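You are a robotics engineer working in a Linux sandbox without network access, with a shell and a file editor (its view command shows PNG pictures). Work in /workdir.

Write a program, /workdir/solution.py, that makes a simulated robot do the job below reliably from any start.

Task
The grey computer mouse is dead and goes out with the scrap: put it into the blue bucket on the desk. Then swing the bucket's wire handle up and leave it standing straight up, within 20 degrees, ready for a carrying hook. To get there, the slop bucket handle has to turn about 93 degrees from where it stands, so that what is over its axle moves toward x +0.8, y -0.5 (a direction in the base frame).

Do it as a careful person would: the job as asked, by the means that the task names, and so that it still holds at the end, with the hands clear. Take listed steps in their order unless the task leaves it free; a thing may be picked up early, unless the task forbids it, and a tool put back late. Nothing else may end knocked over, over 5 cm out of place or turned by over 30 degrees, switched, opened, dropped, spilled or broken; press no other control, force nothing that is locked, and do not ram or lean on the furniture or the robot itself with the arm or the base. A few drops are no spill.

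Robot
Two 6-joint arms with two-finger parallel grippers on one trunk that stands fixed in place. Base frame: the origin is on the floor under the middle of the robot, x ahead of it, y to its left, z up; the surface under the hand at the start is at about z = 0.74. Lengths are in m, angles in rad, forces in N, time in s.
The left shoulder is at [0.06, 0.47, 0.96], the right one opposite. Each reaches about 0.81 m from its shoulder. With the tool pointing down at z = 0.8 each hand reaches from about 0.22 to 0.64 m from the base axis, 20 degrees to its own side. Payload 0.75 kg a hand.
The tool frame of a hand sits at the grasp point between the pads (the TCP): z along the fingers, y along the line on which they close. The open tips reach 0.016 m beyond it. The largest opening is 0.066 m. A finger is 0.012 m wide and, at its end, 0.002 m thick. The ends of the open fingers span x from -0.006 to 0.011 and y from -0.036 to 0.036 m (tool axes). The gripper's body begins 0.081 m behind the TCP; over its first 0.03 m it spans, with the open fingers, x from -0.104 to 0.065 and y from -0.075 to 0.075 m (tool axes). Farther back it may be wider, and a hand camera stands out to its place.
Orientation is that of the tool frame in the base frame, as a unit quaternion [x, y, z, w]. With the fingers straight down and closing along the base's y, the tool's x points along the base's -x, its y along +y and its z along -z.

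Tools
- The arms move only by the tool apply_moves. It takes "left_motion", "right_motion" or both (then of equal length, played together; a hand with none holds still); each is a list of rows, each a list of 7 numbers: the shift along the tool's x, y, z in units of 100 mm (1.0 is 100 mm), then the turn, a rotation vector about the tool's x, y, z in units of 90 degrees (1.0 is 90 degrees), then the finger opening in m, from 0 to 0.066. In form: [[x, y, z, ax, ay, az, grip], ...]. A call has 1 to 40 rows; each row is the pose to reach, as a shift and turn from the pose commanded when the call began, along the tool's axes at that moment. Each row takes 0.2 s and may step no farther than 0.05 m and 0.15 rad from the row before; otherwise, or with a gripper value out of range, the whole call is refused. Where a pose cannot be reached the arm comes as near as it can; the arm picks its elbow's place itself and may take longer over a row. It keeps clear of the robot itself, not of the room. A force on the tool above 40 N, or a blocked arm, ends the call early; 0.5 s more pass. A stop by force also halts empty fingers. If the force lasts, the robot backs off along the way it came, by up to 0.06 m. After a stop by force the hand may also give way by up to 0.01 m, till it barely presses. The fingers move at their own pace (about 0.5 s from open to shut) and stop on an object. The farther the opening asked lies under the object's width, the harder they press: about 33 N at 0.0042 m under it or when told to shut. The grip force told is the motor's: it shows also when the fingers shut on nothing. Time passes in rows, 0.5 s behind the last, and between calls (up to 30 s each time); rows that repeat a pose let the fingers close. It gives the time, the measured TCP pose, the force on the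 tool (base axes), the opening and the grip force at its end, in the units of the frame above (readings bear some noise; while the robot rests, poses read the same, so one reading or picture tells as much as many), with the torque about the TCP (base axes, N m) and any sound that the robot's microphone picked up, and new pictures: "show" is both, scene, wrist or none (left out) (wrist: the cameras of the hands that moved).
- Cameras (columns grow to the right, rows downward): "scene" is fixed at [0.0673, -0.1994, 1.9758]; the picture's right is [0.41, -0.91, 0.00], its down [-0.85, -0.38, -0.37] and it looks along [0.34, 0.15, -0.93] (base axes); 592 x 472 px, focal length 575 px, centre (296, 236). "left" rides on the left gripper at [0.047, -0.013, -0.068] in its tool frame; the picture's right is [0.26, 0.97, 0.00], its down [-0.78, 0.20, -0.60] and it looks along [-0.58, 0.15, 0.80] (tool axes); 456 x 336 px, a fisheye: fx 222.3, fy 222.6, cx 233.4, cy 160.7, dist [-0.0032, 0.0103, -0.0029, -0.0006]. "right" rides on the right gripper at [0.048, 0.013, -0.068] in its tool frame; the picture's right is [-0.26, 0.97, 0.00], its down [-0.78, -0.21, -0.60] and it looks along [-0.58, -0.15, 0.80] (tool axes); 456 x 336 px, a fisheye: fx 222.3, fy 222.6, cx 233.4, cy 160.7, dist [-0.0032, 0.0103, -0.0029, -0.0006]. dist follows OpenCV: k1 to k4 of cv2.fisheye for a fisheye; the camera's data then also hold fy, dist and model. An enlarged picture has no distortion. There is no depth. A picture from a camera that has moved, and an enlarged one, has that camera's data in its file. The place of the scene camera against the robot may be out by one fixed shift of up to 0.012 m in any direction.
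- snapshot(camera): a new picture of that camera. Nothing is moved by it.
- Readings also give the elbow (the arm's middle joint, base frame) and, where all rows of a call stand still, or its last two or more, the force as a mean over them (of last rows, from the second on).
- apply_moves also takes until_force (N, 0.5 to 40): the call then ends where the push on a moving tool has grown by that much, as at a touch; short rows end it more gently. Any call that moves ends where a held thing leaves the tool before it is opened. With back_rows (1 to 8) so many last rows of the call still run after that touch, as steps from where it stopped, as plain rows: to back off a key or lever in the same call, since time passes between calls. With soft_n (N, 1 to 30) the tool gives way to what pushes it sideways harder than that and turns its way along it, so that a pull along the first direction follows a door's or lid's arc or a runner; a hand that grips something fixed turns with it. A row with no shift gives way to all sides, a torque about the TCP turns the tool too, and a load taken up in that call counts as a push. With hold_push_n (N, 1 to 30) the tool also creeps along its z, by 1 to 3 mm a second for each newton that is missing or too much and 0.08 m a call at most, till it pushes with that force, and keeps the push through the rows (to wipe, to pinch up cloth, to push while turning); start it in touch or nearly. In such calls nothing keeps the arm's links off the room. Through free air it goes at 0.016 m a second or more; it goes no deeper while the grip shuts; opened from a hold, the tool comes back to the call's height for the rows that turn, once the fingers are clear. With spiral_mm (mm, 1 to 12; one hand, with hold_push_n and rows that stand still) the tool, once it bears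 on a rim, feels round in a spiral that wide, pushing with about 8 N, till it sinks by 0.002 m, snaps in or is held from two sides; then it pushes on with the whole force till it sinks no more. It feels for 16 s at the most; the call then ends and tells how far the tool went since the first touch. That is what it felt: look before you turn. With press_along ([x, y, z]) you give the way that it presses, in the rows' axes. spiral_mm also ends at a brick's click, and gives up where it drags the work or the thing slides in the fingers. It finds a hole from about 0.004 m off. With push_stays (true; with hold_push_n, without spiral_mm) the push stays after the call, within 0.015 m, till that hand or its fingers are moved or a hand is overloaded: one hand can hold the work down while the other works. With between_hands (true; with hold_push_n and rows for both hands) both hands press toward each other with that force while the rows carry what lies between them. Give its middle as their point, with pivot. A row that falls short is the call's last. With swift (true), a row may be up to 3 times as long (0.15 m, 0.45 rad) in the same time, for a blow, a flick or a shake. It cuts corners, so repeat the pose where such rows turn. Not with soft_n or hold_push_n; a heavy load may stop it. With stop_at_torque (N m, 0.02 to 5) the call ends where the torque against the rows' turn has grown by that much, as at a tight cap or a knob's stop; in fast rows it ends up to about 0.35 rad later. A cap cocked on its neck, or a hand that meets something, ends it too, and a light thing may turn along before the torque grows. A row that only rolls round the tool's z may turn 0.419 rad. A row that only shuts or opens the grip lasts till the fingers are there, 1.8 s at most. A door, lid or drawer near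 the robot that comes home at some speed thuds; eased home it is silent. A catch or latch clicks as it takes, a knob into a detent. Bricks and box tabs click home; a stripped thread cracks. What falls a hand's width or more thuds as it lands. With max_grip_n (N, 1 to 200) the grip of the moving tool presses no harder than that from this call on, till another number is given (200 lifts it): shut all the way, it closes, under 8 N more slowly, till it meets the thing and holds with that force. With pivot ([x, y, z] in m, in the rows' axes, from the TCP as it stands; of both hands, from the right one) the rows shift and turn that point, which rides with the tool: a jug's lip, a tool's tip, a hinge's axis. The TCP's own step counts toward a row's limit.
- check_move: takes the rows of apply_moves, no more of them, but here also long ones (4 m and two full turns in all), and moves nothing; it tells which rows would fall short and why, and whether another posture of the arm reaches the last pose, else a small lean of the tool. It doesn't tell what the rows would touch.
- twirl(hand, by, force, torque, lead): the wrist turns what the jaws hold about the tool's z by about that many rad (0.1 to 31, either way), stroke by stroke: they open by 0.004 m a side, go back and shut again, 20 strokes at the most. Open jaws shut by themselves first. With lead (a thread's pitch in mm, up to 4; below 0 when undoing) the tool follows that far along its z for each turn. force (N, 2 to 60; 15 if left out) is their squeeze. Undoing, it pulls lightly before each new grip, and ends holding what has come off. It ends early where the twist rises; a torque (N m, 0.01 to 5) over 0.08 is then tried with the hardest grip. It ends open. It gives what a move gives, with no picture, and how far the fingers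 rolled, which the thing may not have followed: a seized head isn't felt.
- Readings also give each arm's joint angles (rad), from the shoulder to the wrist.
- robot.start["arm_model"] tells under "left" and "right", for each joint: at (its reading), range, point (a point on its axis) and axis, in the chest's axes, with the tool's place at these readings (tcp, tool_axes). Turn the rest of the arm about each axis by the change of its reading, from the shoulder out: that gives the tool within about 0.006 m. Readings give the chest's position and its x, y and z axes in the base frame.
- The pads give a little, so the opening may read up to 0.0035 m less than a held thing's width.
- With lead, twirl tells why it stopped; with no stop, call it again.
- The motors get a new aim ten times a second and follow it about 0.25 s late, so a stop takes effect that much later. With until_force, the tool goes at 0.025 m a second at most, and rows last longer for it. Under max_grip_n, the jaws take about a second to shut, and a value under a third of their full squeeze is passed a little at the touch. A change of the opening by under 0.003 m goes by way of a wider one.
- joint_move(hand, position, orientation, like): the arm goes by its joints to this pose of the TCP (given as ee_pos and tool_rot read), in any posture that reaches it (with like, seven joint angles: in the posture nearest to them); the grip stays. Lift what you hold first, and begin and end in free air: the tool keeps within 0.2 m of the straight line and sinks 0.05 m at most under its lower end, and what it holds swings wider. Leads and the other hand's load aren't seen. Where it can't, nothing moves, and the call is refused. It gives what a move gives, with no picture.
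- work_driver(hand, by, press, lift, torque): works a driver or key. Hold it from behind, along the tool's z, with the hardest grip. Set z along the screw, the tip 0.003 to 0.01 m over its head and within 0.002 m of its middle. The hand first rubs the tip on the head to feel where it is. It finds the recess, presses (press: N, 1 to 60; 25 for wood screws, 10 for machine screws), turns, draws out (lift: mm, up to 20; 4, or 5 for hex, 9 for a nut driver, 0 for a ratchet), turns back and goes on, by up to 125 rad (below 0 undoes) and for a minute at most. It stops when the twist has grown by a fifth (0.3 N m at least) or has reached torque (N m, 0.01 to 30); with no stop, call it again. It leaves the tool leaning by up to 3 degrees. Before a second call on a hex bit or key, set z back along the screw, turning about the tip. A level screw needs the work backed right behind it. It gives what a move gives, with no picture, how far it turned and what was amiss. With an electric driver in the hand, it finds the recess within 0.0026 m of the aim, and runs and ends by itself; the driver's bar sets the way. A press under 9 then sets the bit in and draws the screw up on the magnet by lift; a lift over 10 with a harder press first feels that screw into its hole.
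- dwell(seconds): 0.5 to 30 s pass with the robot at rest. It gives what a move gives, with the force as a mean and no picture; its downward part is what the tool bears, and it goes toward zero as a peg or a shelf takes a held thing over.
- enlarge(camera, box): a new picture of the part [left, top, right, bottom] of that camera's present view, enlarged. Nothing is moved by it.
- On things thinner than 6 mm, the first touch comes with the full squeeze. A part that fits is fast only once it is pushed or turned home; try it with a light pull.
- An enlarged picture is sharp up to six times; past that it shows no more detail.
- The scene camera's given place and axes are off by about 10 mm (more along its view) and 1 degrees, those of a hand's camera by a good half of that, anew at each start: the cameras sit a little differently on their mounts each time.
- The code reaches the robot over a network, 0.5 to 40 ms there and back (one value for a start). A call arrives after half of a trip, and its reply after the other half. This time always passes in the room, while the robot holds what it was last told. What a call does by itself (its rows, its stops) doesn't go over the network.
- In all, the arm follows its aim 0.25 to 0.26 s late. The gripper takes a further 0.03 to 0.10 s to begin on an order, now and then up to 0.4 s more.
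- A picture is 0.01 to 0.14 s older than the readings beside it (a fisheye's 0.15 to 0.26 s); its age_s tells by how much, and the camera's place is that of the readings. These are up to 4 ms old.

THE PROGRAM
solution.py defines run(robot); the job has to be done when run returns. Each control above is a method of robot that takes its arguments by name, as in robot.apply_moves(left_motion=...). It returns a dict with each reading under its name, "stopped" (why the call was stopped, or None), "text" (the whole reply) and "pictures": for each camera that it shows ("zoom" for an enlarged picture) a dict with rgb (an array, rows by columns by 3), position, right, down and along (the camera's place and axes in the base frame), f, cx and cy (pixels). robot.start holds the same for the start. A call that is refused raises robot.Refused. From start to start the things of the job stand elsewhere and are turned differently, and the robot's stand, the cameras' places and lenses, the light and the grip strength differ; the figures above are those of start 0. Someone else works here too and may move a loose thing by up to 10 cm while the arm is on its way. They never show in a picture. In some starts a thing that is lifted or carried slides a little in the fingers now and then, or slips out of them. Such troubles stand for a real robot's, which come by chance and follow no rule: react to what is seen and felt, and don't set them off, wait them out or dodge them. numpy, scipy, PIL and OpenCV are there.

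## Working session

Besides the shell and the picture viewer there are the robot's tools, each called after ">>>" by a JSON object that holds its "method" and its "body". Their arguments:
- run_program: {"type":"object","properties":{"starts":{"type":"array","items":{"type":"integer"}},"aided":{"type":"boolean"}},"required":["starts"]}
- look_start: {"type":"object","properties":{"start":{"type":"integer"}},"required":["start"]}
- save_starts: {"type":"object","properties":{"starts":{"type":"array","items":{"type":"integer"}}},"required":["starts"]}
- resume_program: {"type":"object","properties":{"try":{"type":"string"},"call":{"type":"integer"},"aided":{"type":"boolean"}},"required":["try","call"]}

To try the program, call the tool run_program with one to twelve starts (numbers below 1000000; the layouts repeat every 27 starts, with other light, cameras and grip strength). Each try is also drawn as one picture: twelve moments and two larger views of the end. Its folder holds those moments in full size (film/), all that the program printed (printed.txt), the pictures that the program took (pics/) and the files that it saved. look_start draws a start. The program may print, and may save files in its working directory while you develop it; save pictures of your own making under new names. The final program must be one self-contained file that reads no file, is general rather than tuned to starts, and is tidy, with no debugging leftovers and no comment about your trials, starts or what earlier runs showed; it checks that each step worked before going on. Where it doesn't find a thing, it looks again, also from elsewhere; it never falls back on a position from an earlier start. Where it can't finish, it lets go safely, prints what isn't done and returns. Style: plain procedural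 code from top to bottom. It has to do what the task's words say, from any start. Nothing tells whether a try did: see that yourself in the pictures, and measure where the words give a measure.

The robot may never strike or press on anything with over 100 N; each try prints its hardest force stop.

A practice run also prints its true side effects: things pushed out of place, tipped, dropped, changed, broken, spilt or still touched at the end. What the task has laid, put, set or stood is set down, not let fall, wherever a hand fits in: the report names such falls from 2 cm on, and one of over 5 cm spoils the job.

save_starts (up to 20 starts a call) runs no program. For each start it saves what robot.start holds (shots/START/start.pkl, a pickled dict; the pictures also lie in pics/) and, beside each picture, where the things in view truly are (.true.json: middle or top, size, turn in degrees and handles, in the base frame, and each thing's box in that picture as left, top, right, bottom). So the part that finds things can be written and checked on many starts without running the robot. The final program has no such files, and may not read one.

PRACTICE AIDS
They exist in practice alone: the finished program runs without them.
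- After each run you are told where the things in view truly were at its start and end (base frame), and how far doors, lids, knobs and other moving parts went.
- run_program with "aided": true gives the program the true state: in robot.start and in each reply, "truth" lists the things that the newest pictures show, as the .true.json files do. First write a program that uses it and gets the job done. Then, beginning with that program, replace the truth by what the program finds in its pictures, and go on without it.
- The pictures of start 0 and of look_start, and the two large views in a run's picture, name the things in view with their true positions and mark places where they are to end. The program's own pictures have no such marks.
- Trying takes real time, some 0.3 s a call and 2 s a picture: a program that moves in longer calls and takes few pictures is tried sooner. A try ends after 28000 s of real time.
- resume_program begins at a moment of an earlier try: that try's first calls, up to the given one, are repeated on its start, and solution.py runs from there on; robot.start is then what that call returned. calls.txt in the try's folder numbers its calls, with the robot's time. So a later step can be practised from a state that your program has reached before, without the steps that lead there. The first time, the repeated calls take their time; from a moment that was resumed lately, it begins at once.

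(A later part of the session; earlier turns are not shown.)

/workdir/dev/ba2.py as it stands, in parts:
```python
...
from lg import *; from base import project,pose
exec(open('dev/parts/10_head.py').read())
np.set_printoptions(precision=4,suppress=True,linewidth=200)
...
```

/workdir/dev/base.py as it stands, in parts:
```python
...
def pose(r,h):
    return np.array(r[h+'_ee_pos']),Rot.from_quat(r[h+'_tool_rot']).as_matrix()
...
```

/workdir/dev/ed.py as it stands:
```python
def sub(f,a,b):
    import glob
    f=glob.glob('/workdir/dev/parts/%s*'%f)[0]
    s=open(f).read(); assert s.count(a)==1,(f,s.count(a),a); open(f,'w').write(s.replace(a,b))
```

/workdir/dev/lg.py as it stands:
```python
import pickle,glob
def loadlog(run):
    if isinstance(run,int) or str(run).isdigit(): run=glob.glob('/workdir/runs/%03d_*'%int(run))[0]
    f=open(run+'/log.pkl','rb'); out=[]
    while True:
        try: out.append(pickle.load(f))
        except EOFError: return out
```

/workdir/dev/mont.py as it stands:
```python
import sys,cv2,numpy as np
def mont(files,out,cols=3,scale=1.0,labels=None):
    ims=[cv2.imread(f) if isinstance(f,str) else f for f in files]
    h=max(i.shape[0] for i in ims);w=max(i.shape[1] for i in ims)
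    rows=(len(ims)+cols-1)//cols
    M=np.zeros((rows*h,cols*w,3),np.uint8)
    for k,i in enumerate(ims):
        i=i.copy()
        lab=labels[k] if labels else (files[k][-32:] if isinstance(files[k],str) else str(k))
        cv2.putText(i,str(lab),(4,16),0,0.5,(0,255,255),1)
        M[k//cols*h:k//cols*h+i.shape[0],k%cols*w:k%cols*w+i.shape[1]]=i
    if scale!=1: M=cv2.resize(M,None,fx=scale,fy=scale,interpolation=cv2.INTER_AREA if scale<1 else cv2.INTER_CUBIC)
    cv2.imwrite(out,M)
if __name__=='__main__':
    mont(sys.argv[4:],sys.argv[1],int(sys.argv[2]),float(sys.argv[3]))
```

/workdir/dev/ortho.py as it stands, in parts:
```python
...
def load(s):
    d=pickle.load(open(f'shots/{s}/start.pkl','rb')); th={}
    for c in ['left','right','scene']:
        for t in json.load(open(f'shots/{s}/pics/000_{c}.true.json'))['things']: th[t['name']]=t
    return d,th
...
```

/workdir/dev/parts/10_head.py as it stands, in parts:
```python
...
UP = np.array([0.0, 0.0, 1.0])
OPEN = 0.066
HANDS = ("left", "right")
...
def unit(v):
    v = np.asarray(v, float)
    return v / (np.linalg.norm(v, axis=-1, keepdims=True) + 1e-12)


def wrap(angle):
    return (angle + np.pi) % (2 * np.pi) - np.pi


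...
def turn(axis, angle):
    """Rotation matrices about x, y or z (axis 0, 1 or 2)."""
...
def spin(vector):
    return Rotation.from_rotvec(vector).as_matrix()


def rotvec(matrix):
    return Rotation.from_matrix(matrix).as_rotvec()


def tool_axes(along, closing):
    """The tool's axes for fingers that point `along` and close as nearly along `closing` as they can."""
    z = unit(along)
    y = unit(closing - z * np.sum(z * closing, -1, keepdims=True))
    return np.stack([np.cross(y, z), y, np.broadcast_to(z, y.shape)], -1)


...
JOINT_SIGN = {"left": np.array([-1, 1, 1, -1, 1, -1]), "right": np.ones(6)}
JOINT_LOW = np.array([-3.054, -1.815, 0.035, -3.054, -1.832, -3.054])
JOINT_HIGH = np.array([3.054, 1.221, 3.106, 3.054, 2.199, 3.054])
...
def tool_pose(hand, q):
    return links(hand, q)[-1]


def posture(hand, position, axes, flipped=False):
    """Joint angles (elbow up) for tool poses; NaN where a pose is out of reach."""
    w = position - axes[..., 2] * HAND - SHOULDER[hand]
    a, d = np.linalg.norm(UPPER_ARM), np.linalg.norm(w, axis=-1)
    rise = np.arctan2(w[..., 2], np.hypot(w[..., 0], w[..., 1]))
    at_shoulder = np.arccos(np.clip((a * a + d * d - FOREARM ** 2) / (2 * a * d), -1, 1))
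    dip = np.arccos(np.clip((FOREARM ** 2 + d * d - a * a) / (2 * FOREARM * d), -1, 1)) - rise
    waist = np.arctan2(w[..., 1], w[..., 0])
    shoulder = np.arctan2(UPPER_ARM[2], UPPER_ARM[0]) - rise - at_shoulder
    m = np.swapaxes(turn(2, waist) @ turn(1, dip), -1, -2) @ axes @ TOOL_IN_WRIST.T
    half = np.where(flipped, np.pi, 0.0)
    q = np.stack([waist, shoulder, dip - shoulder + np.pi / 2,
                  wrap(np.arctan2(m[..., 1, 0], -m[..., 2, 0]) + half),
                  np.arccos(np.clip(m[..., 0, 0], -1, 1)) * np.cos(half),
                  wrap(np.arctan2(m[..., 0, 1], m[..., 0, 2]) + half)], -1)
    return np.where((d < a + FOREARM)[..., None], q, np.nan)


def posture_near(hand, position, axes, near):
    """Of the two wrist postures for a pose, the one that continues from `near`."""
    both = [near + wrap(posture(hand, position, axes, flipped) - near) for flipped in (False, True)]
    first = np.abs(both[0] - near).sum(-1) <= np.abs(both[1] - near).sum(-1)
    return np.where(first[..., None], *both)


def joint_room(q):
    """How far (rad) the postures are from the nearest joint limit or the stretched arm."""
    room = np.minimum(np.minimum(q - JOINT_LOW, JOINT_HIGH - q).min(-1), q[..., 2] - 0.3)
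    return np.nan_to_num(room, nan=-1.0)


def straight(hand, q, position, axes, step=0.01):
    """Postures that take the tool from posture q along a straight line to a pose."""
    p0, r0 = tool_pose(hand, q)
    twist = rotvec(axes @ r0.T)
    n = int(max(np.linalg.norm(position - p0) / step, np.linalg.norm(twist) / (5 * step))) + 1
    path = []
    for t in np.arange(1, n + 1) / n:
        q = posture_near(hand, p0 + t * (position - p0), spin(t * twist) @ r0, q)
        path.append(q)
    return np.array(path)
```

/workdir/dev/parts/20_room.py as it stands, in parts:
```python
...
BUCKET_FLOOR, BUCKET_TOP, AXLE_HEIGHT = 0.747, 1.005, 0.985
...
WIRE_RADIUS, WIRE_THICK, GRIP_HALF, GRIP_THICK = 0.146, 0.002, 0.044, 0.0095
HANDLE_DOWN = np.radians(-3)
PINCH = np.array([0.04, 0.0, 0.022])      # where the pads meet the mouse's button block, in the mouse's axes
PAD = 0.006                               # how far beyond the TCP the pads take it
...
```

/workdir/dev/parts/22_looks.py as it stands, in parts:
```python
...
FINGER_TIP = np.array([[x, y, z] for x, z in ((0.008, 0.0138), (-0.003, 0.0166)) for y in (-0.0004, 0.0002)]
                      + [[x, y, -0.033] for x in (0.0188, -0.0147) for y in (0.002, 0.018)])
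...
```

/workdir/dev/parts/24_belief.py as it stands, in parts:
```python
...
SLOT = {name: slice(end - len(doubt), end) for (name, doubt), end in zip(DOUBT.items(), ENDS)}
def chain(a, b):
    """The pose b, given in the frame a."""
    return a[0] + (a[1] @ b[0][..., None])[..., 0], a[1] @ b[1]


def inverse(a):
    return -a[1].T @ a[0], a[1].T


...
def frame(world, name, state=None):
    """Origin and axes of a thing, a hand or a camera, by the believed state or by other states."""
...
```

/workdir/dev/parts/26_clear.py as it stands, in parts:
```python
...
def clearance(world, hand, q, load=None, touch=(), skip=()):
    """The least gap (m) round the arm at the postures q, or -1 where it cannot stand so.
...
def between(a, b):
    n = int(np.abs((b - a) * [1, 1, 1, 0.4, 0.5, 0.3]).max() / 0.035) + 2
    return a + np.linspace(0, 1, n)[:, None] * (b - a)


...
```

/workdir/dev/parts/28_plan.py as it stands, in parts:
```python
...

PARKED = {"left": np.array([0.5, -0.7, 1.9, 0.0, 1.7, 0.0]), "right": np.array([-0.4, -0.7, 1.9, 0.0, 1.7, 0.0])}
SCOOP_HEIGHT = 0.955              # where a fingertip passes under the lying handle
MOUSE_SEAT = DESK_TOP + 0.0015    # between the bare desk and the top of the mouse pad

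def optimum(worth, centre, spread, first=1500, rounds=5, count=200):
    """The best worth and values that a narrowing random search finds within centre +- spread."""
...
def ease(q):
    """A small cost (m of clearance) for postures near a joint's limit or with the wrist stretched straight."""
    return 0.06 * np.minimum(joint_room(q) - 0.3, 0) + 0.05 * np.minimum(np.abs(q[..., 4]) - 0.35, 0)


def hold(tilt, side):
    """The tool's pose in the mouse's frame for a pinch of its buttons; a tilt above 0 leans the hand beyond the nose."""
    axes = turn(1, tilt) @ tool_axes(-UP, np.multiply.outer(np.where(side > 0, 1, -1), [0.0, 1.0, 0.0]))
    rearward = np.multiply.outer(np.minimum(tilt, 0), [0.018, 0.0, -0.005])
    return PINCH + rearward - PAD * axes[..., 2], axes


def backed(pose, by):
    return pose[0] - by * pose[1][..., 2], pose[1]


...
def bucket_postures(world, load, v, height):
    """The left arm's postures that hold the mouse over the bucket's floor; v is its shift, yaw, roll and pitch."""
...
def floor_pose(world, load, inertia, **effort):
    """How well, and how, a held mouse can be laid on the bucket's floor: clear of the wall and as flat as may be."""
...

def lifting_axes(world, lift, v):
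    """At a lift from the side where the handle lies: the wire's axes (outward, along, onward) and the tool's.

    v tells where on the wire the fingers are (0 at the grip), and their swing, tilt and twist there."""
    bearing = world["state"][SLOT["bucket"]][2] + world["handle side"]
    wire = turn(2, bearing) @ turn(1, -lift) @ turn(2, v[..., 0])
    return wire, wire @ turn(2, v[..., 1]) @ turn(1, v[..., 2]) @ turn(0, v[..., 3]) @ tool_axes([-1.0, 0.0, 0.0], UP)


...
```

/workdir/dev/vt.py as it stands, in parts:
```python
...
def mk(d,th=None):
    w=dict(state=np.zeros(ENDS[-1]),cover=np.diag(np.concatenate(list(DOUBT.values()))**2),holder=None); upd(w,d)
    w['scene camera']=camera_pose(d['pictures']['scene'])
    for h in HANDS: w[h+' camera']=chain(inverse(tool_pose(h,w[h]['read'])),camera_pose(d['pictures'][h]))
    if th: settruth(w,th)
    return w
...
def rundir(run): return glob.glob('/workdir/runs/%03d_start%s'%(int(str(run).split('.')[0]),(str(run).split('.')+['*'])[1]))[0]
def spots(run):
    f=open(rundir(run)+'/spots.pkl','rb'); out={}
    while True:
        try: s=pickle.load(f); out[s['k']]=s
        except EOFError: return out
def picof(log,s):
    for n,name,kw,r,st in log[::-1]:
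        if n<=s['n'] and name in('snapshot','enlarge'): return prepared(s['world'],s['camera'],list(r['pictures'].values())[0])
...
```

View /workdir/runs/015_start25/film.png

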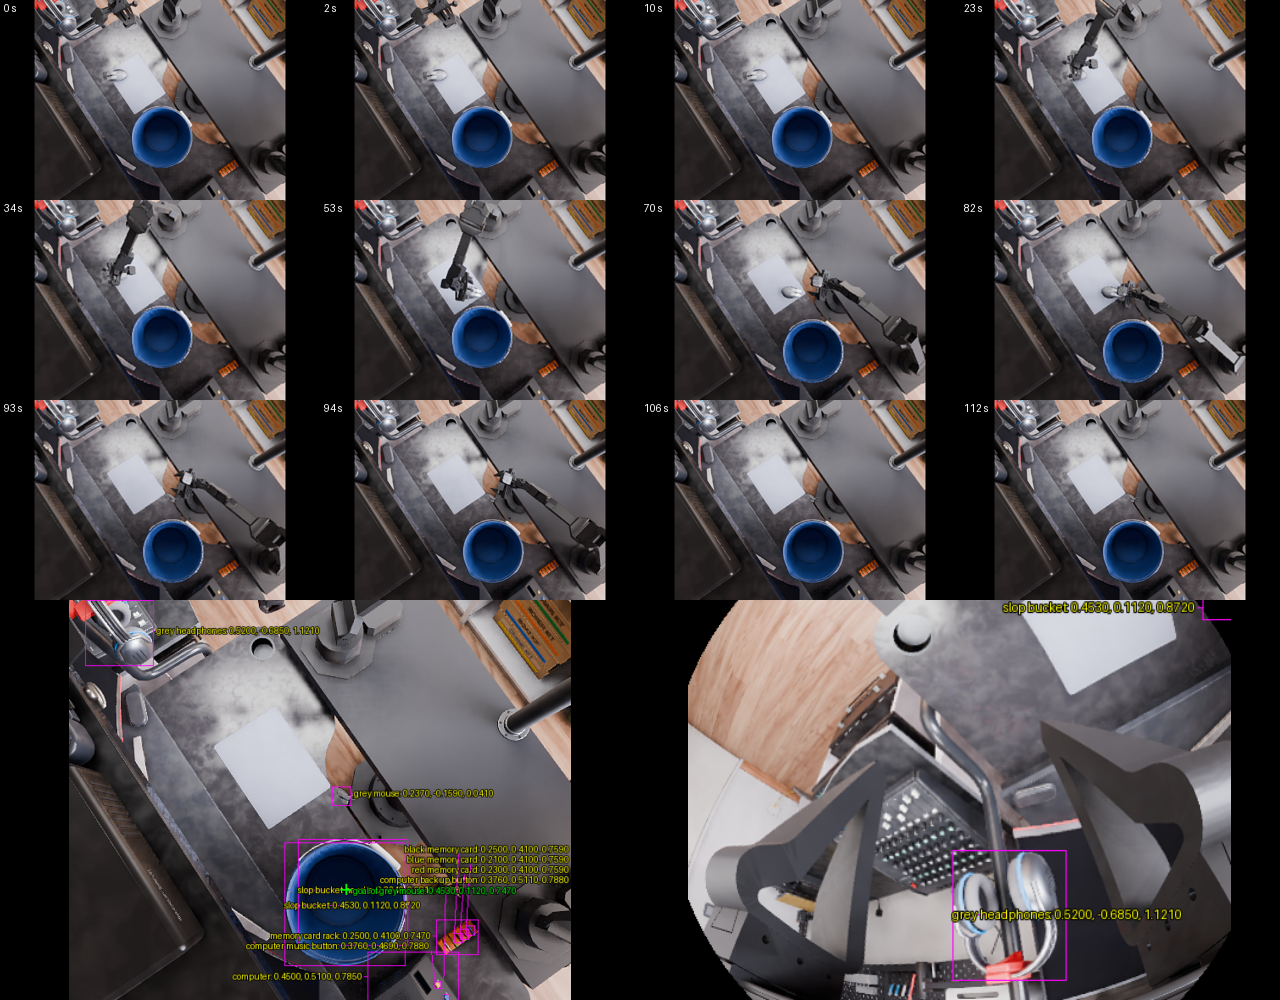

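```bash
cd /workdir && cat > /tmp/a.py <<'E'
exec(open('dev/vt.py').read())
np.set_printoptions(precision=3)
for run in ('15.3','15.6','15.8','15.25'):
  S=spots(run); L=loadlog(rundir(run)); print(run)
  for k,s in S.items():
    w=s['world']; x=s['found'][0][1]; h=s['camera']
    if s['thing']=='mouse' and h!='scene':
        o,a=chain(inverse(frame(w,'mouse',x)),frame(w,h,x)); p=o+PAD*a[:,2]
        if np.linalg.norm(p-PINCH)<.022: print('  ',k,s['n'],h,w['holder'],p,np.degrees(Rotation.from_matrix(a@tool_axes(-UP,np.array([0,-1.,0])).T).as_euler('ZXY')).round(1))
    if s['thing']=='handle' and h!='scene' and s['found'][0][0]>.3:
        o,a=chain(inverse(frame(w,'bucket',x)),frame(w,h,x)); P=np.array([o+a@(FINGER_TIP[i]+[0,sd*OPEN/2,0]) for i in (0,2) for sd in (1,-1)]); P=P[np.argsort(P[:,2])[:2]]
        print('  ',k,'tip r',np.hypot(*P[:,:2].T).round(4),'z',P[:,2],'lift %.1f'%np.degrees(x[SLOT['handle']][0]),'true',90-s['truth']['slop bucket handle']['now'],s['truth']['slop bucket']['centre'],s['truth']['slop bucket']['yaw'])
  if run=='15.8':
    for n,name,kw,r,st in L:
        for t in r.get('truth') or []:
            if t['name']=='microphone' and n<60: print('mic',n,t['now'],t)
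E
python /tmp/a.py | cut -c1-250; grep -A1 -E "^#" runs/015_start3/trace.txt | grep -v "^--" | paste - - | sed -E 's/\[[^]]*\] F \[[^]]*\] w [0-9.]+//' | cut -c1-150 | head -60
```

```text
15.3
   10 22 right None [ 0.027 -0.     0.027] [  0.4  -0.3 -41.5]
   15 45 left None [ 0.039 -0.002  0.024] [ 0.5 -1.2 17.6]
   16 49 left left [0.04  0.    0.026] [ 2.1 -0.9 16.7]
   24 73 left None [0.039 0.001 0.026] [-0.3  0.3  0.8]
   25 77 left left [0.04  0.001 0.029] [-0.8 -0.3 -1.6]
   26 80 left left [0.04  0.001 0.029] [-0.6 -1.1  2.2]
   33 tip r [0.18  0.173] z [0.948 0.949] lift -3.6 true -3.0 [0.465, 0.178, 0.872] 154.0
   35 tip r [0.148 0.14 ] z [0.951 0.951] lift -3.5 true -3.0 [0.465, 0.178, 0.872] 154.0
   37 tip r [0.148 0.14 ] z [0.981 0.981] lift 2.8 true 3.5999999999999943 [0.465, 0.178, 0.872] 154.0
   39 tip r [0.149 0.141] z [1.018 1.018] lift 17.2 true 18.799999999999997 [0.466, 0.187, 0.872] 155.0
   41 tip r [0.038 0.033] z [1.095 1.101] lift 76.2 true 76.9 [0.466, 0.187, 0.872] 155.0
   43 tip r [0.029 0.02 ] z [1.098 1.104] lift 87.0 true 87.3 [0.466, 0.187, 0.872] 155.0
   45 tip r [0.028 0.019] z [1.097 1.103] lift 89.6 true 89.8 [0.466, 0.187, 0.872] 155.0
15.6
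   10 21 right None [0.026 0.001 0.029] [  0.1   0.3 -47. ]
   18 47 right None [0.026 0.001 0.03 ] [  0.1   0.2 -43.6]
   23 70 left None [0.04  0.    0.022] [-0.1  0.7 33.8]
   24 74 left left [0.039 0.    0.025] [ 1.   0.3 28.8]
   25 77 left left [0.038 0.    0.024] [ 0.   0.8 31.2]
   27 80 left left [0.038 0.    0.024] [-0.2  1.1 30.9]
   34 tip r [0.189 0.189] z [0.964 0.965] lift -3.2 true -3.0 [0.468, 0.095, 0.872] 30.0
   36 tip r [0.143 0.143] z [0.952 0.953] lift -3.0 true -3.0 [0.468, 0.095, 0.872] 30.0
   38 tip r [0.144 0.143] z [0.978 0.979] lift 2.6 true 2.5 [0.468, 0.095, 0.872] 30.0
   40 tip r [0.143 0.142] z [1.015 1.016] lift 17.0 true 16.799999999999997 [0.468, 0.095, 0.872] 30.0
   42 tip r [0.073 0.066] z [1.092 1.097] lift 73.8 true 73.4 [0.467, 0.095, 0.872] 29.0
   44 tip r [0.065 0.055] z [1.089 1.095] lift 88.1 true 87.5 [0.467, 0.095, 0.872] 29.0
15.8
   10 21 right None [ 0.026 -0.002  0.027] [  0.1  -0.8 -46.8]
   15 43 left None [ 0.042 -0.002  0.023] [ 0.3  1.1 -0.2]
   16 47 left left [ 0.043 -0.     0.024] [ 1.5  1.5 -1.1]
   17 50 left left [0.043 0.    0.024] [ 1.6  1.7 -1.5]
   24 tip r [0.196 0.186] z [0.949 0.95 ] lift -3.8 true -3.0 [0.483, 0.277, 0.872] 81.0
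   26 tip r [0.153 0.143] z [0.952 0.954] lift -3.9 true -3.0 [0.483, 0.277, 0.872] 81.0
   28 tip r [0.15  0.139] z [0.981 0.982] lift 0.1 true 1.4000000000000057 [0.483, 0.277, 0.873] 81.0
   30 tip r [0.156 0.145] z [1.02  1.021] lift -3.8 true -3.0 [0.482, 0.278, 0.872] 82.0
   49 tip r [0.188 0.178] z [0.956 0.956] lift -4.0 true -3.0 [0.484, 0.273, 0.872] 81.0
   51 tip r [0.155 0.145] z [0.955 0.956] lift -4.0 true -3.0 [0.484, 0.273, 0.872] 81.0
   53 tip r [0.152 0.142] z [0.981 0.981] lift -0.2 true 0.9000000000000057 [0.484, 0.273, 0.873] 82.0
   55 tip r [0.157 0.147] z [1.017 1.017] lift -3.8 true -3.0 [0.482, 0.274, 0.872] 82.0
mic 0 0.0 {'name': 'microphone', 'centre': [0.396, -0.52, 1.338], 'handles': [[0.392, -0.515, 1.334]], 'moves': 'turns', 'axis': [0.0, 0.0, 1.0], 'pivot': [0.42, -0.565, 1.415], 'now': 0.0, 'shut_open': [0.0, 80.0]}
mic 1 0.0 {'name': 'microphone', 'centre': [0.396, -0.52, 1.338], 'handles': [[0.392, -0.515, 1.334]], 'moves': 'turns', 'axis': [0.0, 0.0, 1.0], 'pivot': [0.42, -0.565, 1.415], 'now': 0.0, 'shut_open': [0.0, 80.0]}
mic 2 0.0 {'name': 'microphone', 'centre': [0.396, -0.52, 1.338], 'handles': [[0.392, -0.515, 1.334]], 'moves': 'turns', 'axis': [0.0, 0.0, 1.0], 'pivot': [0.42, -0.565, 1.415], 'now': 0.0, 'shut_open': [0.0, 80.0]}
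mic 3 0.0 {'name': 'microphone', 'centre': [0.396, -0.52, 1.338], 'handles': [[0.392, -0.515, 1.334]], 'moves': 'turns', 'axis': [0.0, 0.0, 1.0], 'pivot': [0.42, -0.565, 1.415], 'now': 0.0, 'shut_open': [0.0, 80.0]}
mic 4 0.0 {'name': 'microphone', 'centre': [0.396, -0.52, 1.338], 'handles': [[0.392, -0.515, 1.334]], 'moves': 'turns', 'axis': [0.0, 0.0, 1.0], 'pivot': [0.42, -0.565, 1.415], 'now': 0.0, 'shut_open': [0.0, 80.0]}
mic 5 0.0 {'name': 'microphone', 'centre': [0.396, -0.52, 1.338], 'handles': [[0.392, -0.515, 1.334]], 'moves': 'turns', 'axis': [0.0, 0.0, 1.0], 'pivot': [0.42, -0.565, 1.415], 'now': 0.0, 'shut_open': [0.0, 80.0]}
mic 6 3.9 {'name': 'microphone', 'centre': [0.392, -0.522, 1.338], 'handles': [[0.388, -0.518, 1.334]], 'moves': 'turns', 'axis': [0.0, 0.0, 1.0], 'pivot': [0.419, -0.566, 1.415], 'now': 3.9, 'shut_open': [0.0, 80.0]}
mic 7 3.9 {'name': 'microphone', 'centre': [0.392, -0.522, 1.338], 'handles': [[0.388, -0.518, 1.334]], 'moves': 'turns', 'axis': [0.0, 0.0, 1.0], 'pivot': [0.419, -0.566, 1.415], 'now': 3.9, 'shut_open': [0.0, 80.0]}
mic 8 3.9 {'name': 'microphone', 'centre': [0.392, -0.522, 1.338], 'handles': [[0.388, -0.518, 1.334]], 'moves': 'turns', 'axis': [0.0, 0.0, 1.0], 'pivot': [0.419, -0.566, 1.415], 'now': 3.9, 'shut_open': [0.0, 80.0]}
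mic 9 3.9 {'name': 'microphone', 'centre': [0.392, -0.522, 1.338], 'handles': [[0.388, -0.518, 1.334]], 'moves': 'turns', 'axis': [0.0, 0.0, 1.0], 'pivot': [0.419, -0.566, 1.415], 'now': 3.9, 'shut_open': [0.0, 80.0]}
15.25
   10 23 right None [ 0.033 -0.     0.026] [ -0.1   0.4 -24.5]
   15 46 left None [ 0.04  -0.002  0.021] [ 0.1 -1.5 43. ]
#5 4.8 survey>park>travel  l 9  	      dq [ 20  -7   2 -10  -5  17] lead [-17  -4   4  10   1 -17] mm [-1  1  1] lev 0.13
#6 7.0 survey>park>travel  r 8  	      dq [-15 -10   2  14  -2 -14] lead [ 12  -1   4 -10  -2   9] mm [-1  1  1] lev 0.13
#13 23.9 pick>travel  r 39  	      dq [-4 -1  3 -9  4 -5] lead [ 7  4 -9  5 -8  0] mm [ 0 -3  0] lev 0.43
#16 28.1 pick>glide  r 9  	      dq [-3 -1  3 -8  2  4] lead [ 0  4 -9  4 -6  1] mm [ 0 -2  0] lev 0.44
#19 31.3 pick>glide  r 6  	      dq [-5 -4  5 -7  0  4] lead [  2   7 -11   3  -4   1] mm [ 1 -3  1] lev 0.45
#20 32.6 pick>glide  r 4  	      dq [-2  0  0 -2  0 -8] lead [ 5  3 -6  6 -4  3] mm [ 1 -1  0] lev 0.45
#23 35.6 pick>fingers  r 4  	#24 37.2 pick>glide  r 5 [ 0.558 -0.313  0.801] F [ 15   8 -10] w 0.0414 
      dq [-1  1  0 -7  2  0] lead [  4 -39   6  11   1  -5] mm [ 1 -1  0] lev 0.44	#25 45.8 set_down>travel  r 40  
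#26 46.5 set_down>travel  r 1  	      dq [ -2   5  -5 -12  -2  -2] lead [-1 -1 11 17 -2 -3] mm [ 2 -2 -3] lev 0.50
#27 48.4 set_down>glide  r 7  	      dq [-2 -6 -2 -9  5  1] lead [ 1  9 -4 13 -9 -6] mm [ 1 -1  3] lev 0.50
#28 51.0 set_down>fingers  r 4  	#29 53.3 set_down>back_off>glide  r 9 [ 0.406 -0.108  0.84 ] F [-4  0 -8] w 0.0659 
      dq [ -3  -2  -3 -12   2   3] lead [  0 -42  -3   8   2   2] mm [ 2 -2  1] lev 0.51	#32 61.3 park>travel  r 27  
      dq [ -3 -12   3   6  -6   0] lead [ 0 15  3 -2  2 -5] mm [-1  1  2] lev 0.13	#33 69.6 pick>travel  l 38  
      dq [ 1  7 -2  9  9 -8] lead [  2  -4   8 -13  -5   3] mm [ 1  3 -4] lev 0.52	#36 73.6 pick>glide  l 8  
      dq [  3   5   8  10  -3 -11] lead [  0  -2 -14 -14  -1   6] mm [ 1  4 -5] lev 0.53	#37 74.9 pick>glide  l 4  
      dq [3 2 1 7 9 5] lead [ -3 -47  -7 -11  -5   0] mm [ 1  3 -2] lev 0.53	#38 76.2 pick>glide  l 4  
      dq [ 1 -2 -2  9  6 -9] lead [ -4 -45  -5 -13 -10   4] mm [2 1 1] lev 0.53	#41 79.4 pick>glide  l 6  
      dq [ 2  7  7 10 -2 -7] lead [  1  -4 -13 -15  -2  12] mm [ 1  4 -6] lev 0.54	#42 80.8 pick>glide  l 4  
      dq [ 4  2 -4  7  5  5] lead [ -3 -48  -2 -11  -7   0] mm [3 1 0] lev 0.54	#43 82.1 pick>glide  l 4  
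      dq [  2  -1   0  12   2 -11] lead [ -5 -47   6 -16  -6   6] mm [3 1 1] lev 0.54	#46 85.3 pick>fingers  l 4  
#47 86.8 pick>glide  l 5  	      dq [ 0  6  0 15  2 -7] lead [ -5 -52   6 -19   2  13] mm [ 1  2 -4] lev 0.54
#50 90.8 lay_in_bucket>travel  l 18  !! stopped in row 9 (left hand): the held thing left the tool; the commanded pose is now the measured one	      d
#51 92.6 holding>fingers  l 4  	   s17 scene bucket ok [0.82, 0.15, 0.09, 'n119/119'] [0.467 0.18  1.136] err [0.002 0.002 0.019] 0.1s
#54 100.8 survey>park>travel  l 32  	      dq [ 32  -1  24 -24 -18  33] lead [-28 -11 -17  28  22 -38] mm [ 1  1 -7] lev 0.13
#61 115.8 pick>travel  l 35  	      dq [ -1   6  10   3 -17   5] lead [ -2  -3  -4   1  13 -10] mm [ 0  0 -6] lev 0.57
#64 119.4 pick>glide  l 8  	      dq [ -4  15 -16   3  -1   5] lead [  1 -12  22  -7  -4 -10] mm [-1 -3 -4] lev 0.57
#65 120.8 pick>glide  l 4  	      dq [-4 -6  0  3 -8 -2] lead [  7 -46   6 -10   4  -3] mm [-1 -3  3] lev 0.57
#66 122.1 pick>glide  l 4  	      dq [-2  8  2 -4 -1  2] lead [ 5 -5  4 -6  5 -6] mm [-2  1 -5] lev 0.57
#69 125.5 pick>glide  l 7  	      dq [ 0 17 -3 10  2 -2] lead [  3 -14   9  -6  -7  -3] mm [ 1  3 -9] lev 0.57
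#70 126.8 pick>glide  l 4  	      dq [  0  -2  -3   3 -10   0] lead [  3 -50   9  -7   3  -4] mm [ 2 -3  2] lev 0.57
#71 128.2 pick>glide  l 4  	      dq [ 0 -3  2  3 -8  0] lead [  4 -47   4  -7  12  -4] mm [ 1 -1  1] lev 0.57
#74 131.2 pick>fingers  l 4  	#75 132.7 pick>glide  l 5 [ 0.29 -0.06  0.8 ] F [-1  3 -9] w 0.0412 
      dq [ 3 -1  6 -2 -8  1] lead [  1 -50 -12  -5  12  -5] mm [ 1  0 -1] lev 0.57	#78 138.9 lay_in_bucket>travel  l 19  
      dq [ -1 -10  18  -5 -18   7] lead [  3 -28 -12   9  12 -13] mm [-1 -1  0] lev 0.44	#81 144.5 lay_in_bucket  l 16  
      dq [-3 13 -9 -5 -7  9] lead [ 7 -9 14  2  1 -4] mm [ 1 -4 -4] lev 0.49	#82 146.7 lay_in_bucket  l 8  
      dq [ -5   7   1  -3 -10   5] lead [  2  -3  13   8   5 -10] mm [-2 -3 -3] lev 0.49	#83 148.6 lay_in_bucket>fingers  l 4  
#84 151.3 lay_in_bucket  l 11  	      dq [-3  5  2 -5 -6 10] lead [  6 -42  -8   1   9  -5] mm [-1 -2 -3] lev 0.49
#87 155.7 lay_in_bucket  l 12  	      dq [  0  -9  22  -8 -15  14] lead [ -3 -26 -28   4  19 -19] mm [-2  0 -2] lev 0.43
#90 161.8 survey>park>travel  l 22  	      dq [ 16   5  24 -15 -27  22] lead [-13 -14 -18  19  30 -17] mm [ 4  2 -7] lev 0.13
#93 172.6 swing_handle>travel  l 38  	      dq [-10  18   4  -7  -4  16] lead [  7 -15   2  11   0 -11] mm [-1 -4 -6] lev 0.39
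#96 176.0 swing_handle>glide  l 8  	      dq [-9 21 -9 -8 -9 19] lead [  6 -18   2   4  12 -13] mm [ 1 -4 -4] lev 0.39
#97 177.3 swing_handle>glide  l 4  	      dq [-9 19 -4 -7 -7 10] lead [ 12 -46  10  11  11 -15] mm [ 0 -4 -5] lev 0.39
#98 178.6 swing_handle>glide  l 4  	      dq [-9 14 -4 -1 -5  5] lead [ 12 -51  10   5   9 -10] mm [ 0 -4 -4] lev 0.39
#101 181.8 swing_handle>glide  l 7  	      dq [-7  9 -7 -7 -1 12] lead [ 10 -53   1  11   5 -16] mm [ 2 -3 -1] lev 0.39
#104 185.3 swing_handle>glide  l 8  	      dq [-3 -2 -2  0 -1  9] lead [  6 -46  -5   3   5 -13] mm [ 0 -1  2] lev 0.39
#107 191.0 swing_handle>glide  l 19  	      dq [ 2 -1 14 -9  7 25] lead [ -5   3 -22  11 -13 -27] mm [ 0  0 -3] lev 0.39
#110 194.8 swing_handle>glide  l 10  	      dq [ 1  1 14 -4  7 11] lead [ -4   2 -21   9 -12 -15] mm [ 0  0 -5] lev 0.39
#113 197.7 swing_handle>glide  l 5  	      dq [ 0  1 15 -5 10 15] lead [ -3   2 -21   9 -14 -20] mm [ 0 -1 -5] lev 0.39
#116 201.9 swing_handle>glide  l 12  	      dq [  3 -22  15 -10   8  13] lead [  0 -24 -22   6 -13 -18] mm [-4  1  5] lev 0.38
#119 208.9 survey>park>travel  l 40  !! left hand out of reach, approached as far as the arm can: row 25 (row 25: the arm can't take that pose from th
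#121 213.4 survey>park>travel>repose joint_move l 0  	      dq [-1 12 -2  4 -8  4] lead [  1 -11   0  -3   6  -4] mm [ 3  2 -1] lev 0.13
```

```bash
cd /workdir
cat > /tmp/a.py <<'E'
exec(open('dev/vt.py').read())
ims=[];lab=[]
for run,ks in (('15.3',(35,37,39)),('15.8',(26,28,4))):
  S=spots(run); L=loadlog(rundir(run))
  for k in ks: ims.append(cv2.resize(picof(L,S[k])['rgb'][...,::-1],(600,450))); lab.append('%s %d'%(run,k))
mont(ims,'dev/m1.png',3,1,lab)
E
python /tmp/a.py
```

```text
(no output)
```

View /workdir/dev/m1.png

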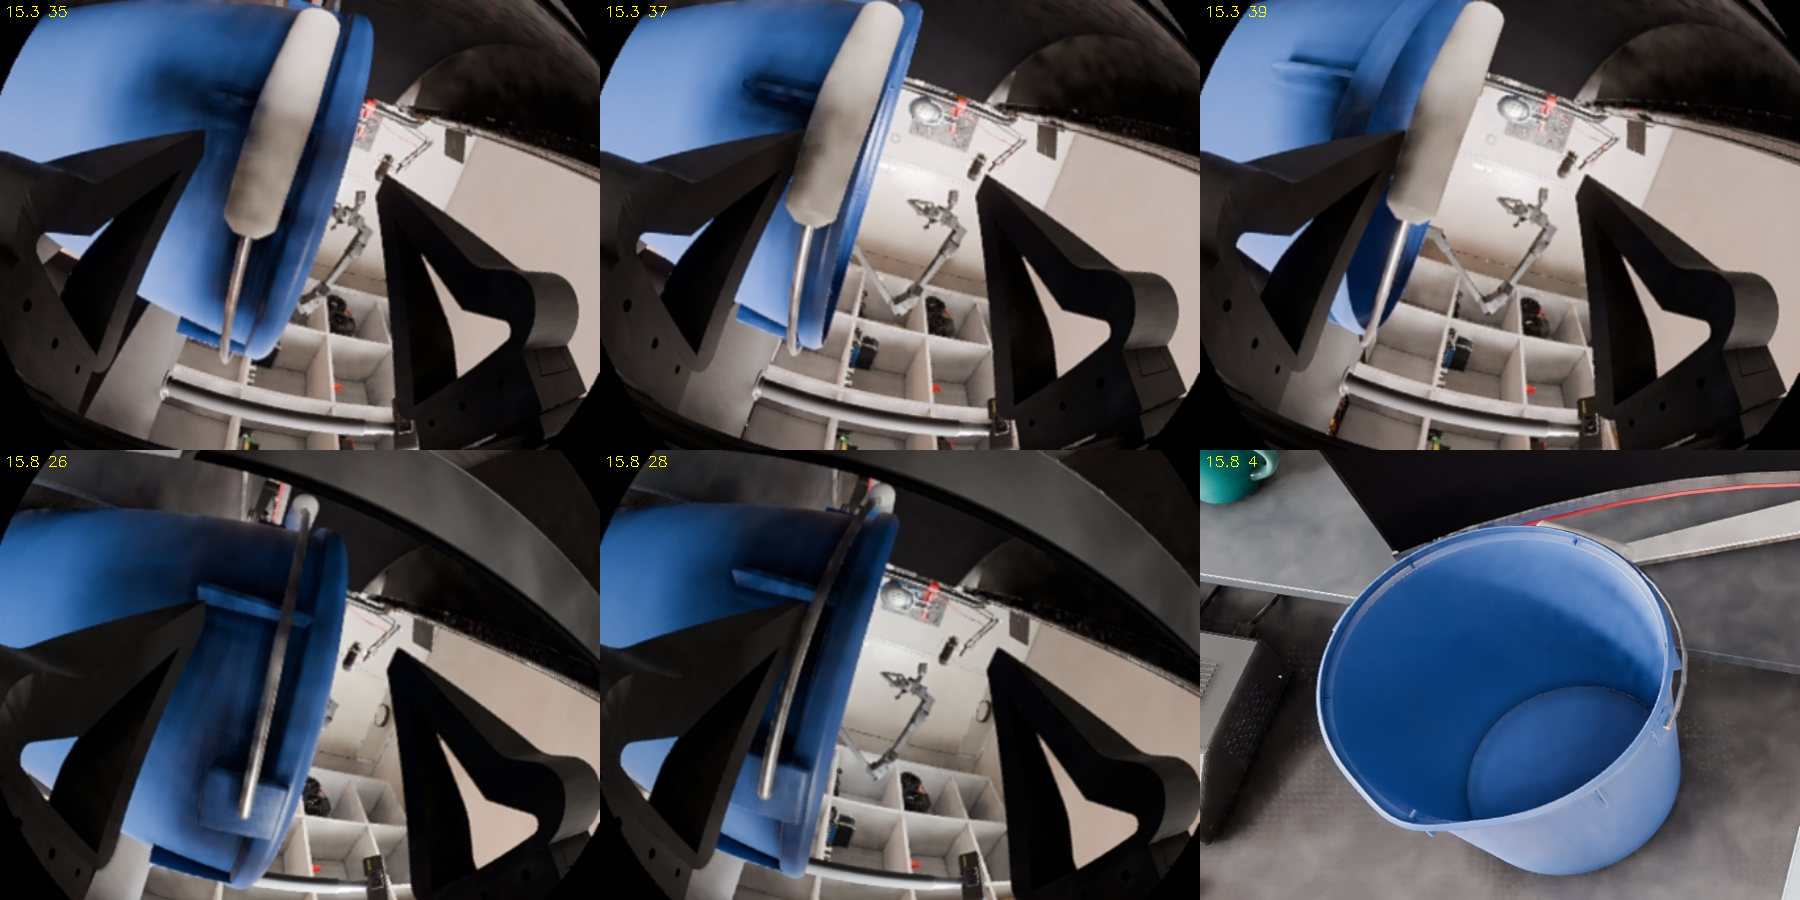

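```bash
cd /workdir && cp -r dev/parts dev/parts_v1 && python - <<'E'
exec(open('dev/ed.py').read())
sub('10','def posture(hand, position, axes, flipped=False):\n    """Joint angles (elbow up) for tool poses; NaN where a pose is out of reach."""','def posture(hand, position, axes):\n    """Joint angles (elbow up, wrist bent) for tool poses; NaN where a pose is out of reach."""')
sub('10','''    half = np.where(flipped, np.pi, 0.0)
    q = np.stack([waist, shoulder, dip - shoulder + np.pi / 2,
                  wrap(np.arctan2(m[..., 1, 0], -m[..., 2, 0]) + half),
                  np.arccos(np.clip(m[..., 0, 0], -1, 1)) * np.cos(half),
                  wrap(np.arctan2(m[..., 0, 1], m[..., 0, 2]) + half)], -1)
''','''    q = np.stack([waist, shoulder, dip - shoulder + np.pi / 2, np.arctan2(m[..., 1, 0], -m[..., 2, 0]),
                  np.arccos(np.clip(m[..., 0, 0], -1, 1)), np.arctan2(m[..., 0, 1], m[..., 0, 2])], -1)
''')
s=open('dev/parts/10_head.py').read()
a=s.index('def posture_near'); b=s.index('def joint_room'); s=s[:a]+s[b:]
a=s.index('def straight')
s=s[:a]+'''def straight(hand, q, position, axes):
    """Postures that take the tool from posture q along a straight line to a pose."""
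    p0, r0 = tool_pose(hand, q)
    twist = rotvec(axes @ r0.T)
    n = int(max(np.linalg.norm(position - p0) / 0.01, np.linalg.norm(twist) / 0.05)) + 1
    t = np.arange(1, n + 1)[:, None] / n
    return posture(hand, p0 + t * (position - p0), spin(t * twist) @ r0)


'''
s=s.replace('JOINT_LOW = np.array([-3.054, -1.815, 0.035, -3.054, -1.832, -3.054])','JOINT_LOW = np.array([-3.054, -1.815, 0.3, -3.054, 0.1, -3.054])    # elbow and wrist are kept from stretching straight')
s=s.replace('''    """How far (rad) the postures are from the nearest joint limit or the stretched arm."""
    room = np.minimum(np.minimum(q - JOINT_LOW, JOINT_HIGH - q).min(-1), q[..., 2] - 0.3)
    return np.nan_to_num(room, nan=-1.0)''','''    """How far (rad) the postures are from the nearest joint limit."""
    return np.nan_to_num(np.minimum(q - JOINT_LOW, JOINT_HIGH - q).min(-1), nan=-1.0)''')
open('dev/parts/10_head.py','w').write(s)
sub('28','''    """A small cost (m of clearance) for postures near a joint's limit or with the wrist stretched straight."""
    return 0.06 * np.minimum(joint_room(q) - 0.3, 0) + 0.05 * np.minimum(np.abs(q[..., 4]) - 0.35, 0)''','''    """A small cost (m of clearance) for postures near a joint's limit."""
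    return 0.06 * np.minimum(joint_room(q) - 0.3, 0)''')
sub('28','np.array([-0.4, -0.7, 1.9, 0.0, 1.7, 0.0])}','np.array([0.0, -0.7, 1.9, 0.0, 1.7, 0.0])}')
sub('28','SCOOP_HEIGHT = 0.955              # where a fingertip passes under the lying handle\n','')
s=open('dev/parts/28_plan.py').read()
a=s.index('def lifting_axes')
s=s[:a]+'''def grip_place(world, lift, v):
    """Where the lower finger meets the grip at a lift, the way outward there, and the tool's axes.

    The lift counts from the side where the handle lies. The stance v tells how far along the grip the
    finger is, and the hand's tilt about the grip, its swing along the grip and its twist."""
    handle = turn(2, world["state"][SLOT["bucket"]][2] + world["handle side"]) @ turn(1, -lift)
    spoke = WIRE_RADIUS * handle[..., 0] + v[..., :1] * handle[..., 1]
    axes = handle @ turn(1, -v[..., 1]) @ turn(2, v[..., 2]) @ turn(0, v[..., 3]) @ tool_axes([-1.0, 0.0, 0.0], UP)
    return frame(world, "handle")[0] + spoke, unit(spoke), axes


def scoop_pose(world, v, rise, inward=0.0):
    """The tool's pose with its lower fingertip between rim and grip: under the lying grip (rise 0) or above the rim (1)."""
    point, outward, axes = grip_place(world, HANDLE_DOWN, v)
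    nearer = np.sum(axes @ (FINGER_TIP[0] - FINGER_TIP[2]) * outward, -1, keepdims=True) < 0
    corner = np.where(nearer, FINGER_TIP[0], FINGER_TIP[2]) - np.sign(np.cos(v[..., 3:4])) * [0, OPEN / 2, 0]
    height = 0.04 * rise - 0.02 / np.cos(v[..., 1:2]) * (1 - rise)
    return chain((point - (0.002 + inward) * outward + height * UP, axes), (-corner, np.eye(3)))


def pushing_pose(world, lift, v, across=0.0):
    """The tool's pose with the grip at this lift lying on the lower finger (across 0), the upper one (1) or between."""
    point, _, axes = grip_place(world, lift, v)
    slack = OPEN - 2 * GRIP_THICK - 0.024 * np.abs(np.sin(v[..., 3]))
    seat = np.stack([0.0025 + 0 * slack, np.sign(np.cos(v[..., 3])) * slack * (across - 0.5), 0.015 - 0.022 / np.cos(v[..., 2]) ** 0.7], -1)
    return chain((point, axes), (-seat, np.eye(3)))


def sweep_poses(world, v, last):
    """From where the grip has cleared the rim to the last lift; the hand turns from its low stance to its high one."""
    return [pushing_pose(world, 0.46 + t * (last - 0.46), v[..., :4] + t * (v[..., 4:] - v[..., :4])) for t in np.linspace(0, 1, 6)]


def plan_lift(world):
    """How well the handle can be swung up, by which hand, and that hand's stances, low and high."""
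    plans = []
    for hand, twist in [(hand, twist) for hand in HANDS for twist in (0, np.pi)]:
        def worth(v):
            under, sweep = scoop_pose(world, v[:, :4], 0.0), sweep_poses(world, v, np.pi / 2)
            q = np.array([posture(hand, *pose) for pose in (backed(under, STAND_OFF), under, *sweep, backed(sweep[-1], 0.06))])
            q[:, joint_room(q).min(0) < 0.06] = np.nan
            gap = clearance(world, hand, q, touch=["bucket"], skip=["handle", "mouse"])
            awkward = (v - [0, 0.6, 0, twist, 0, 0, 0, twist]) ** 2 @ [2, 0.008, 0.006, 0.06, 2, 0.004, 0.004, 0.02]
            return (np.minimum(gap, 0.03) + 0.6 * ease(q)).min(0) - awkward - 0.004 * np.sum(np.diff(q, axis=0) ** 2, (0, 2))

        best, v = optimum(worth, np.array([0, 0.55, 0, twist, 0, 0, 0, twist]), np.array([0.03, 0.75, 1.05, 0.3, 0.03, 1.1, 1.1, 0.5]),
                          first=5000, rounds=7)
        plans.append((best, hand, v))
    return max(plans, key=lambda plan: plan[0])


'''
s=s.replace('MOUSE_SEAT = DESK','STAND_OFF = 0.08                  # from where a hand takes its first close look\nMOUSE_SEAT = DESK')
open('dev/parts/28_plan.py','w').write(s)
E
cat > dev/t4.py <<'E'
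exec(open('dev/vt.py').read())
np.set_printoptions(precision=3)
for s in eval(sys.argv[1]):
    d,th=load(s); w=mk(d,th); w['handle side']=0
    for h in HANDS: w[h]['read']=PARKED[h]
    t=time.time(); b,hand,v=plan_lift(w); t=time.time()-t
    under, sweep = scoop_pose(w, v[:4], 0.0), sweep_poses(w, v, np.pi / 2)
    q = np.array([posture(hand, *pose) for pose in (backed(under, STAND_OFF), under, *sweep[::5], backed(sweep[-1], 0.06))])
    print(s,'lift %.3f'%b,hand,(v*([1000,57,57,57]*2)).round().astype(int),clearance(w,hand,q,touch=['bucket'],skip=['handle','mouse']),'%.3f'%clearance(w,hand,q[:1])[0],'%.1fs'%t,flush=True)
E
cat > /tmp/a.py <<'E'
exec(open('dev/vt.py').read())
np.set_printoptions(precision=3)
d,th=load(0); w=mk(d,th)
for h in HANDS: w[h]['read']=PARKED[h]
for x,y in ((.42,.3),(.47,.15),(.47,.1),(.47,.06),(.47,.03),(.47,0.0),(.49,0),(.47,-.03)):
    w['state'][SLOT['bucket']][:2]=x,y
    R=[floor_pose(w, inverse(hold(tilt, -1)),0, first=4000) for tilt in np.radians([-45, -25, 0, 25, 45])]
    print(x,y,'%.3f'%np.hypot(x-.06,y-.47),np.array([r[0] for r in R]),np.array([clearance(w,'left',bucket_postures(w,inverse(hold(t,-1)),r[1][None],BUCKET_FLOOR-.006),inverse(hold(t,-1)),touch=['desk'])[0] for r,t in zip(R,np.radians([-45, -25, 0, 25, 45]))]),np.degrees([r[1][4] for r in R]).round())
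E
export OMP_NUM_THREADS=1 OPENBLAS_NUM_THREADS=1; (python dev/t4.py "range(27)" > /tmp/o1 2>&1 &  python /tmp/a.py > /tmp/o2 2>&1; wait); cat /tmp/o1 /tmp/o2
```

```text
0 lift 0.020 left [  0  54  -9 176  -5 -33   0 175] [0.124 0.046 0.103 0.084 0.088] 0.042 1.5s
1 lift 0.007 right [ -3   8 -15  -8 -28 -63 -44 -14] [0.104 0.073 0.082 0.092 0.114] 0.066 0.6s
2 lift 0.022 left [ -7  32 -22 180   6 -28   9 177] [0.057 0.036 0.05  0.052 0.042] 0.057 1.1s
3 lift 0.023 left [ 26  39  25 178   6 -17  21 183] [0.093 0.03  0.031 0.05  0.04 ] 0.056 0.9s
4 lift 0.023 left [  1  38  25  -1   1 -25  -5   2] [0.091 0.059 0.084 0.066 0.071] 0.052 1.2s
5 lift 0.023 left [  0  35  -8 176   0 -24  14 177] [0.03  0.06  0.093 0.075 0.073] 0.030 0.9s
6 lift 0.015 right [-22  19 -23  -3 -26 -43 -45   3] [0.114 0.066 0.08  0.086 0.093] 0.061 0.7s
7 lift 0.003 left [30 57 60 -2 -6 -9 34 10] [0.045 0.018 0.019 0.091 0.074] 0.015 0.8s
8 lift -9.000 left [ 0 31  0  0  0  0  0  0] [-1.    -1.    -1.     0.046 -1.   ] -1.000 0.3s
9 lift 0.023 left [ -7  50 -38 180  -1  -1 -25 178] [0.051 0.038 0.054 0.083 0.064] 0.036 0.9s
10 lift 0.026 left [  5  33  -5 181   1 -15  12 176] [0.075 0.068 0.083 0.056 0.05 ] 0.061 1.2s
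11 lift 0.025 left [  5  33  -2  -2  -8 -18 -23   1] [0.086 0.062 0.091 0.078 0.078] 0.060 1.2s
12 lift 0.026 left [ -3  38   9 181  11  -8  13 177] [0.072 0.054 0.091 0.05  0.041] 0.057 1.2s
13 lift 0.021 left [ 24  36  29   0   0 -15  32 -21] [0.064 0.034 0.03  0.102 0.089] 0.056 0.9s
14 lift -0.018 left [-30  69 -56 196   2  11 -30 178] [0.038 0.002 0.033 0.103 0.084] 0.005 0.7s
15 lift 0.023 left [  5  39  23  -1   6 -25  -6   1] [0.094 0.06  0.089 0.082 0.085] 0.053 1.8s
16 lift 0.010 right [-14  21 -50  -7 -27 -29 -61   6] [0.112 0.036 0.043 0.098 0.118] 0.052 0.6s
17 lift 0.025 left [  1  33  -3   1   0 -18 -24   1] [0.085 0.064 0.092 0.07  0.067] 0.060 1.4s
18 lift 0.023 left [ -8  50 -40 179  -8   6 -30 183] [0.058 0.037 0.049 0.096 0.082] 0.034 1.1s
19 lift 0.022 left [ -4  35 -24 181   6 -31  -2 177] [0.072 0.063 0.086 0.078 0.057] 0.054 1.3s
20 lift 0.023 left [-20  54 -33   4   1   8 -22   3] [0.081 0.032 0.06  0.047 0.039] 0.030 0.8s
21 lift 0.021 left [  6  52   0   3   7 -31   1  -1] [0.122 0.043 0.098 0.109 0.093] 0.043 1.4s
22 lift 0.019 left [ 14  57  35   0   5 -17  40 -19] [0.032 0.031 0.05  0.106 0.111] 0.028 0.8s
23 lift 0.020 left [ -7  53   4 176  -7 -34   3 178] [0.119 0.04  0.095 0.058 0.052] 0.042 1.1s
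24 lift 0.026 left [-13  43 -17  -2  -3  -8 -19   2] [0.072 0.048 0.084 0.034 0.032] 0.050 0.9s
25 lift 0.022 left [ -1  25   8  -2   6 -40 -16   4] [0.093 0.075 0.095 0.092 0.109] 0.064 1.3s
26 lift -0.029 left [ 11  74  52 178   3  10   5 187] [-0.015 -0.015  0.017  0.094  0.073] -0.015 0.7s
0.42 0.3 0.398 [0.017 0.018 0.02  0.019 0.018] [0.019 0.02  0.02  0.02  0.02 ] [ 27.  18.  -8. -19. -31.]
0.47 0.15 0.520 [0.016 0.016 0.02  0.019 0.018] [0.021 0.017 0.02  0.02  0.02 ] [ 38.  23. -10. -19. -31.]
0.47 0.1 0.552 [0.003 0.002 0.008 0.019 0.017] [0.007 0.003 0.009 0.02  0.02 ] [ 40.  26. -19. -24. -35.]
0.47 0.06 0.580 [-0.008 -0.009 -0.003  0.013  0.016] [-0.004 -0.006 -0.002  0.017  0.02 ] [ 40.  26. -17. -37. -38.]
0.47 0.03 0.601 [-0.015 -0.016 -0.012  0.004  0.013] [-0.011 -0.012 -0.01   0.009  0.017] [-25.  22.  24. -43. -43.]
0.47 0.0 0.624 [-0.014 -0.015 -0.012 -0.004  0.005] [-0.014 -0.01  -0.01   0.001  0.011] [-13. -45.  26. -38. -44.]
0.49 0 0.637 [-0.014 -0.015 -0.012 -0.006 -0.002] [-0.012 -0.009 -0.01  -0.004  0.003] [-27. -44.  25. -29. -40.]
0.47 -0.03 0.647 [-0.014 -0.015 -0.012 -0.009 -0.005] [-0.012 -0.01  -0.01  -0.005 -0.   ] [-27. -46.  27.  36. -36.]
```

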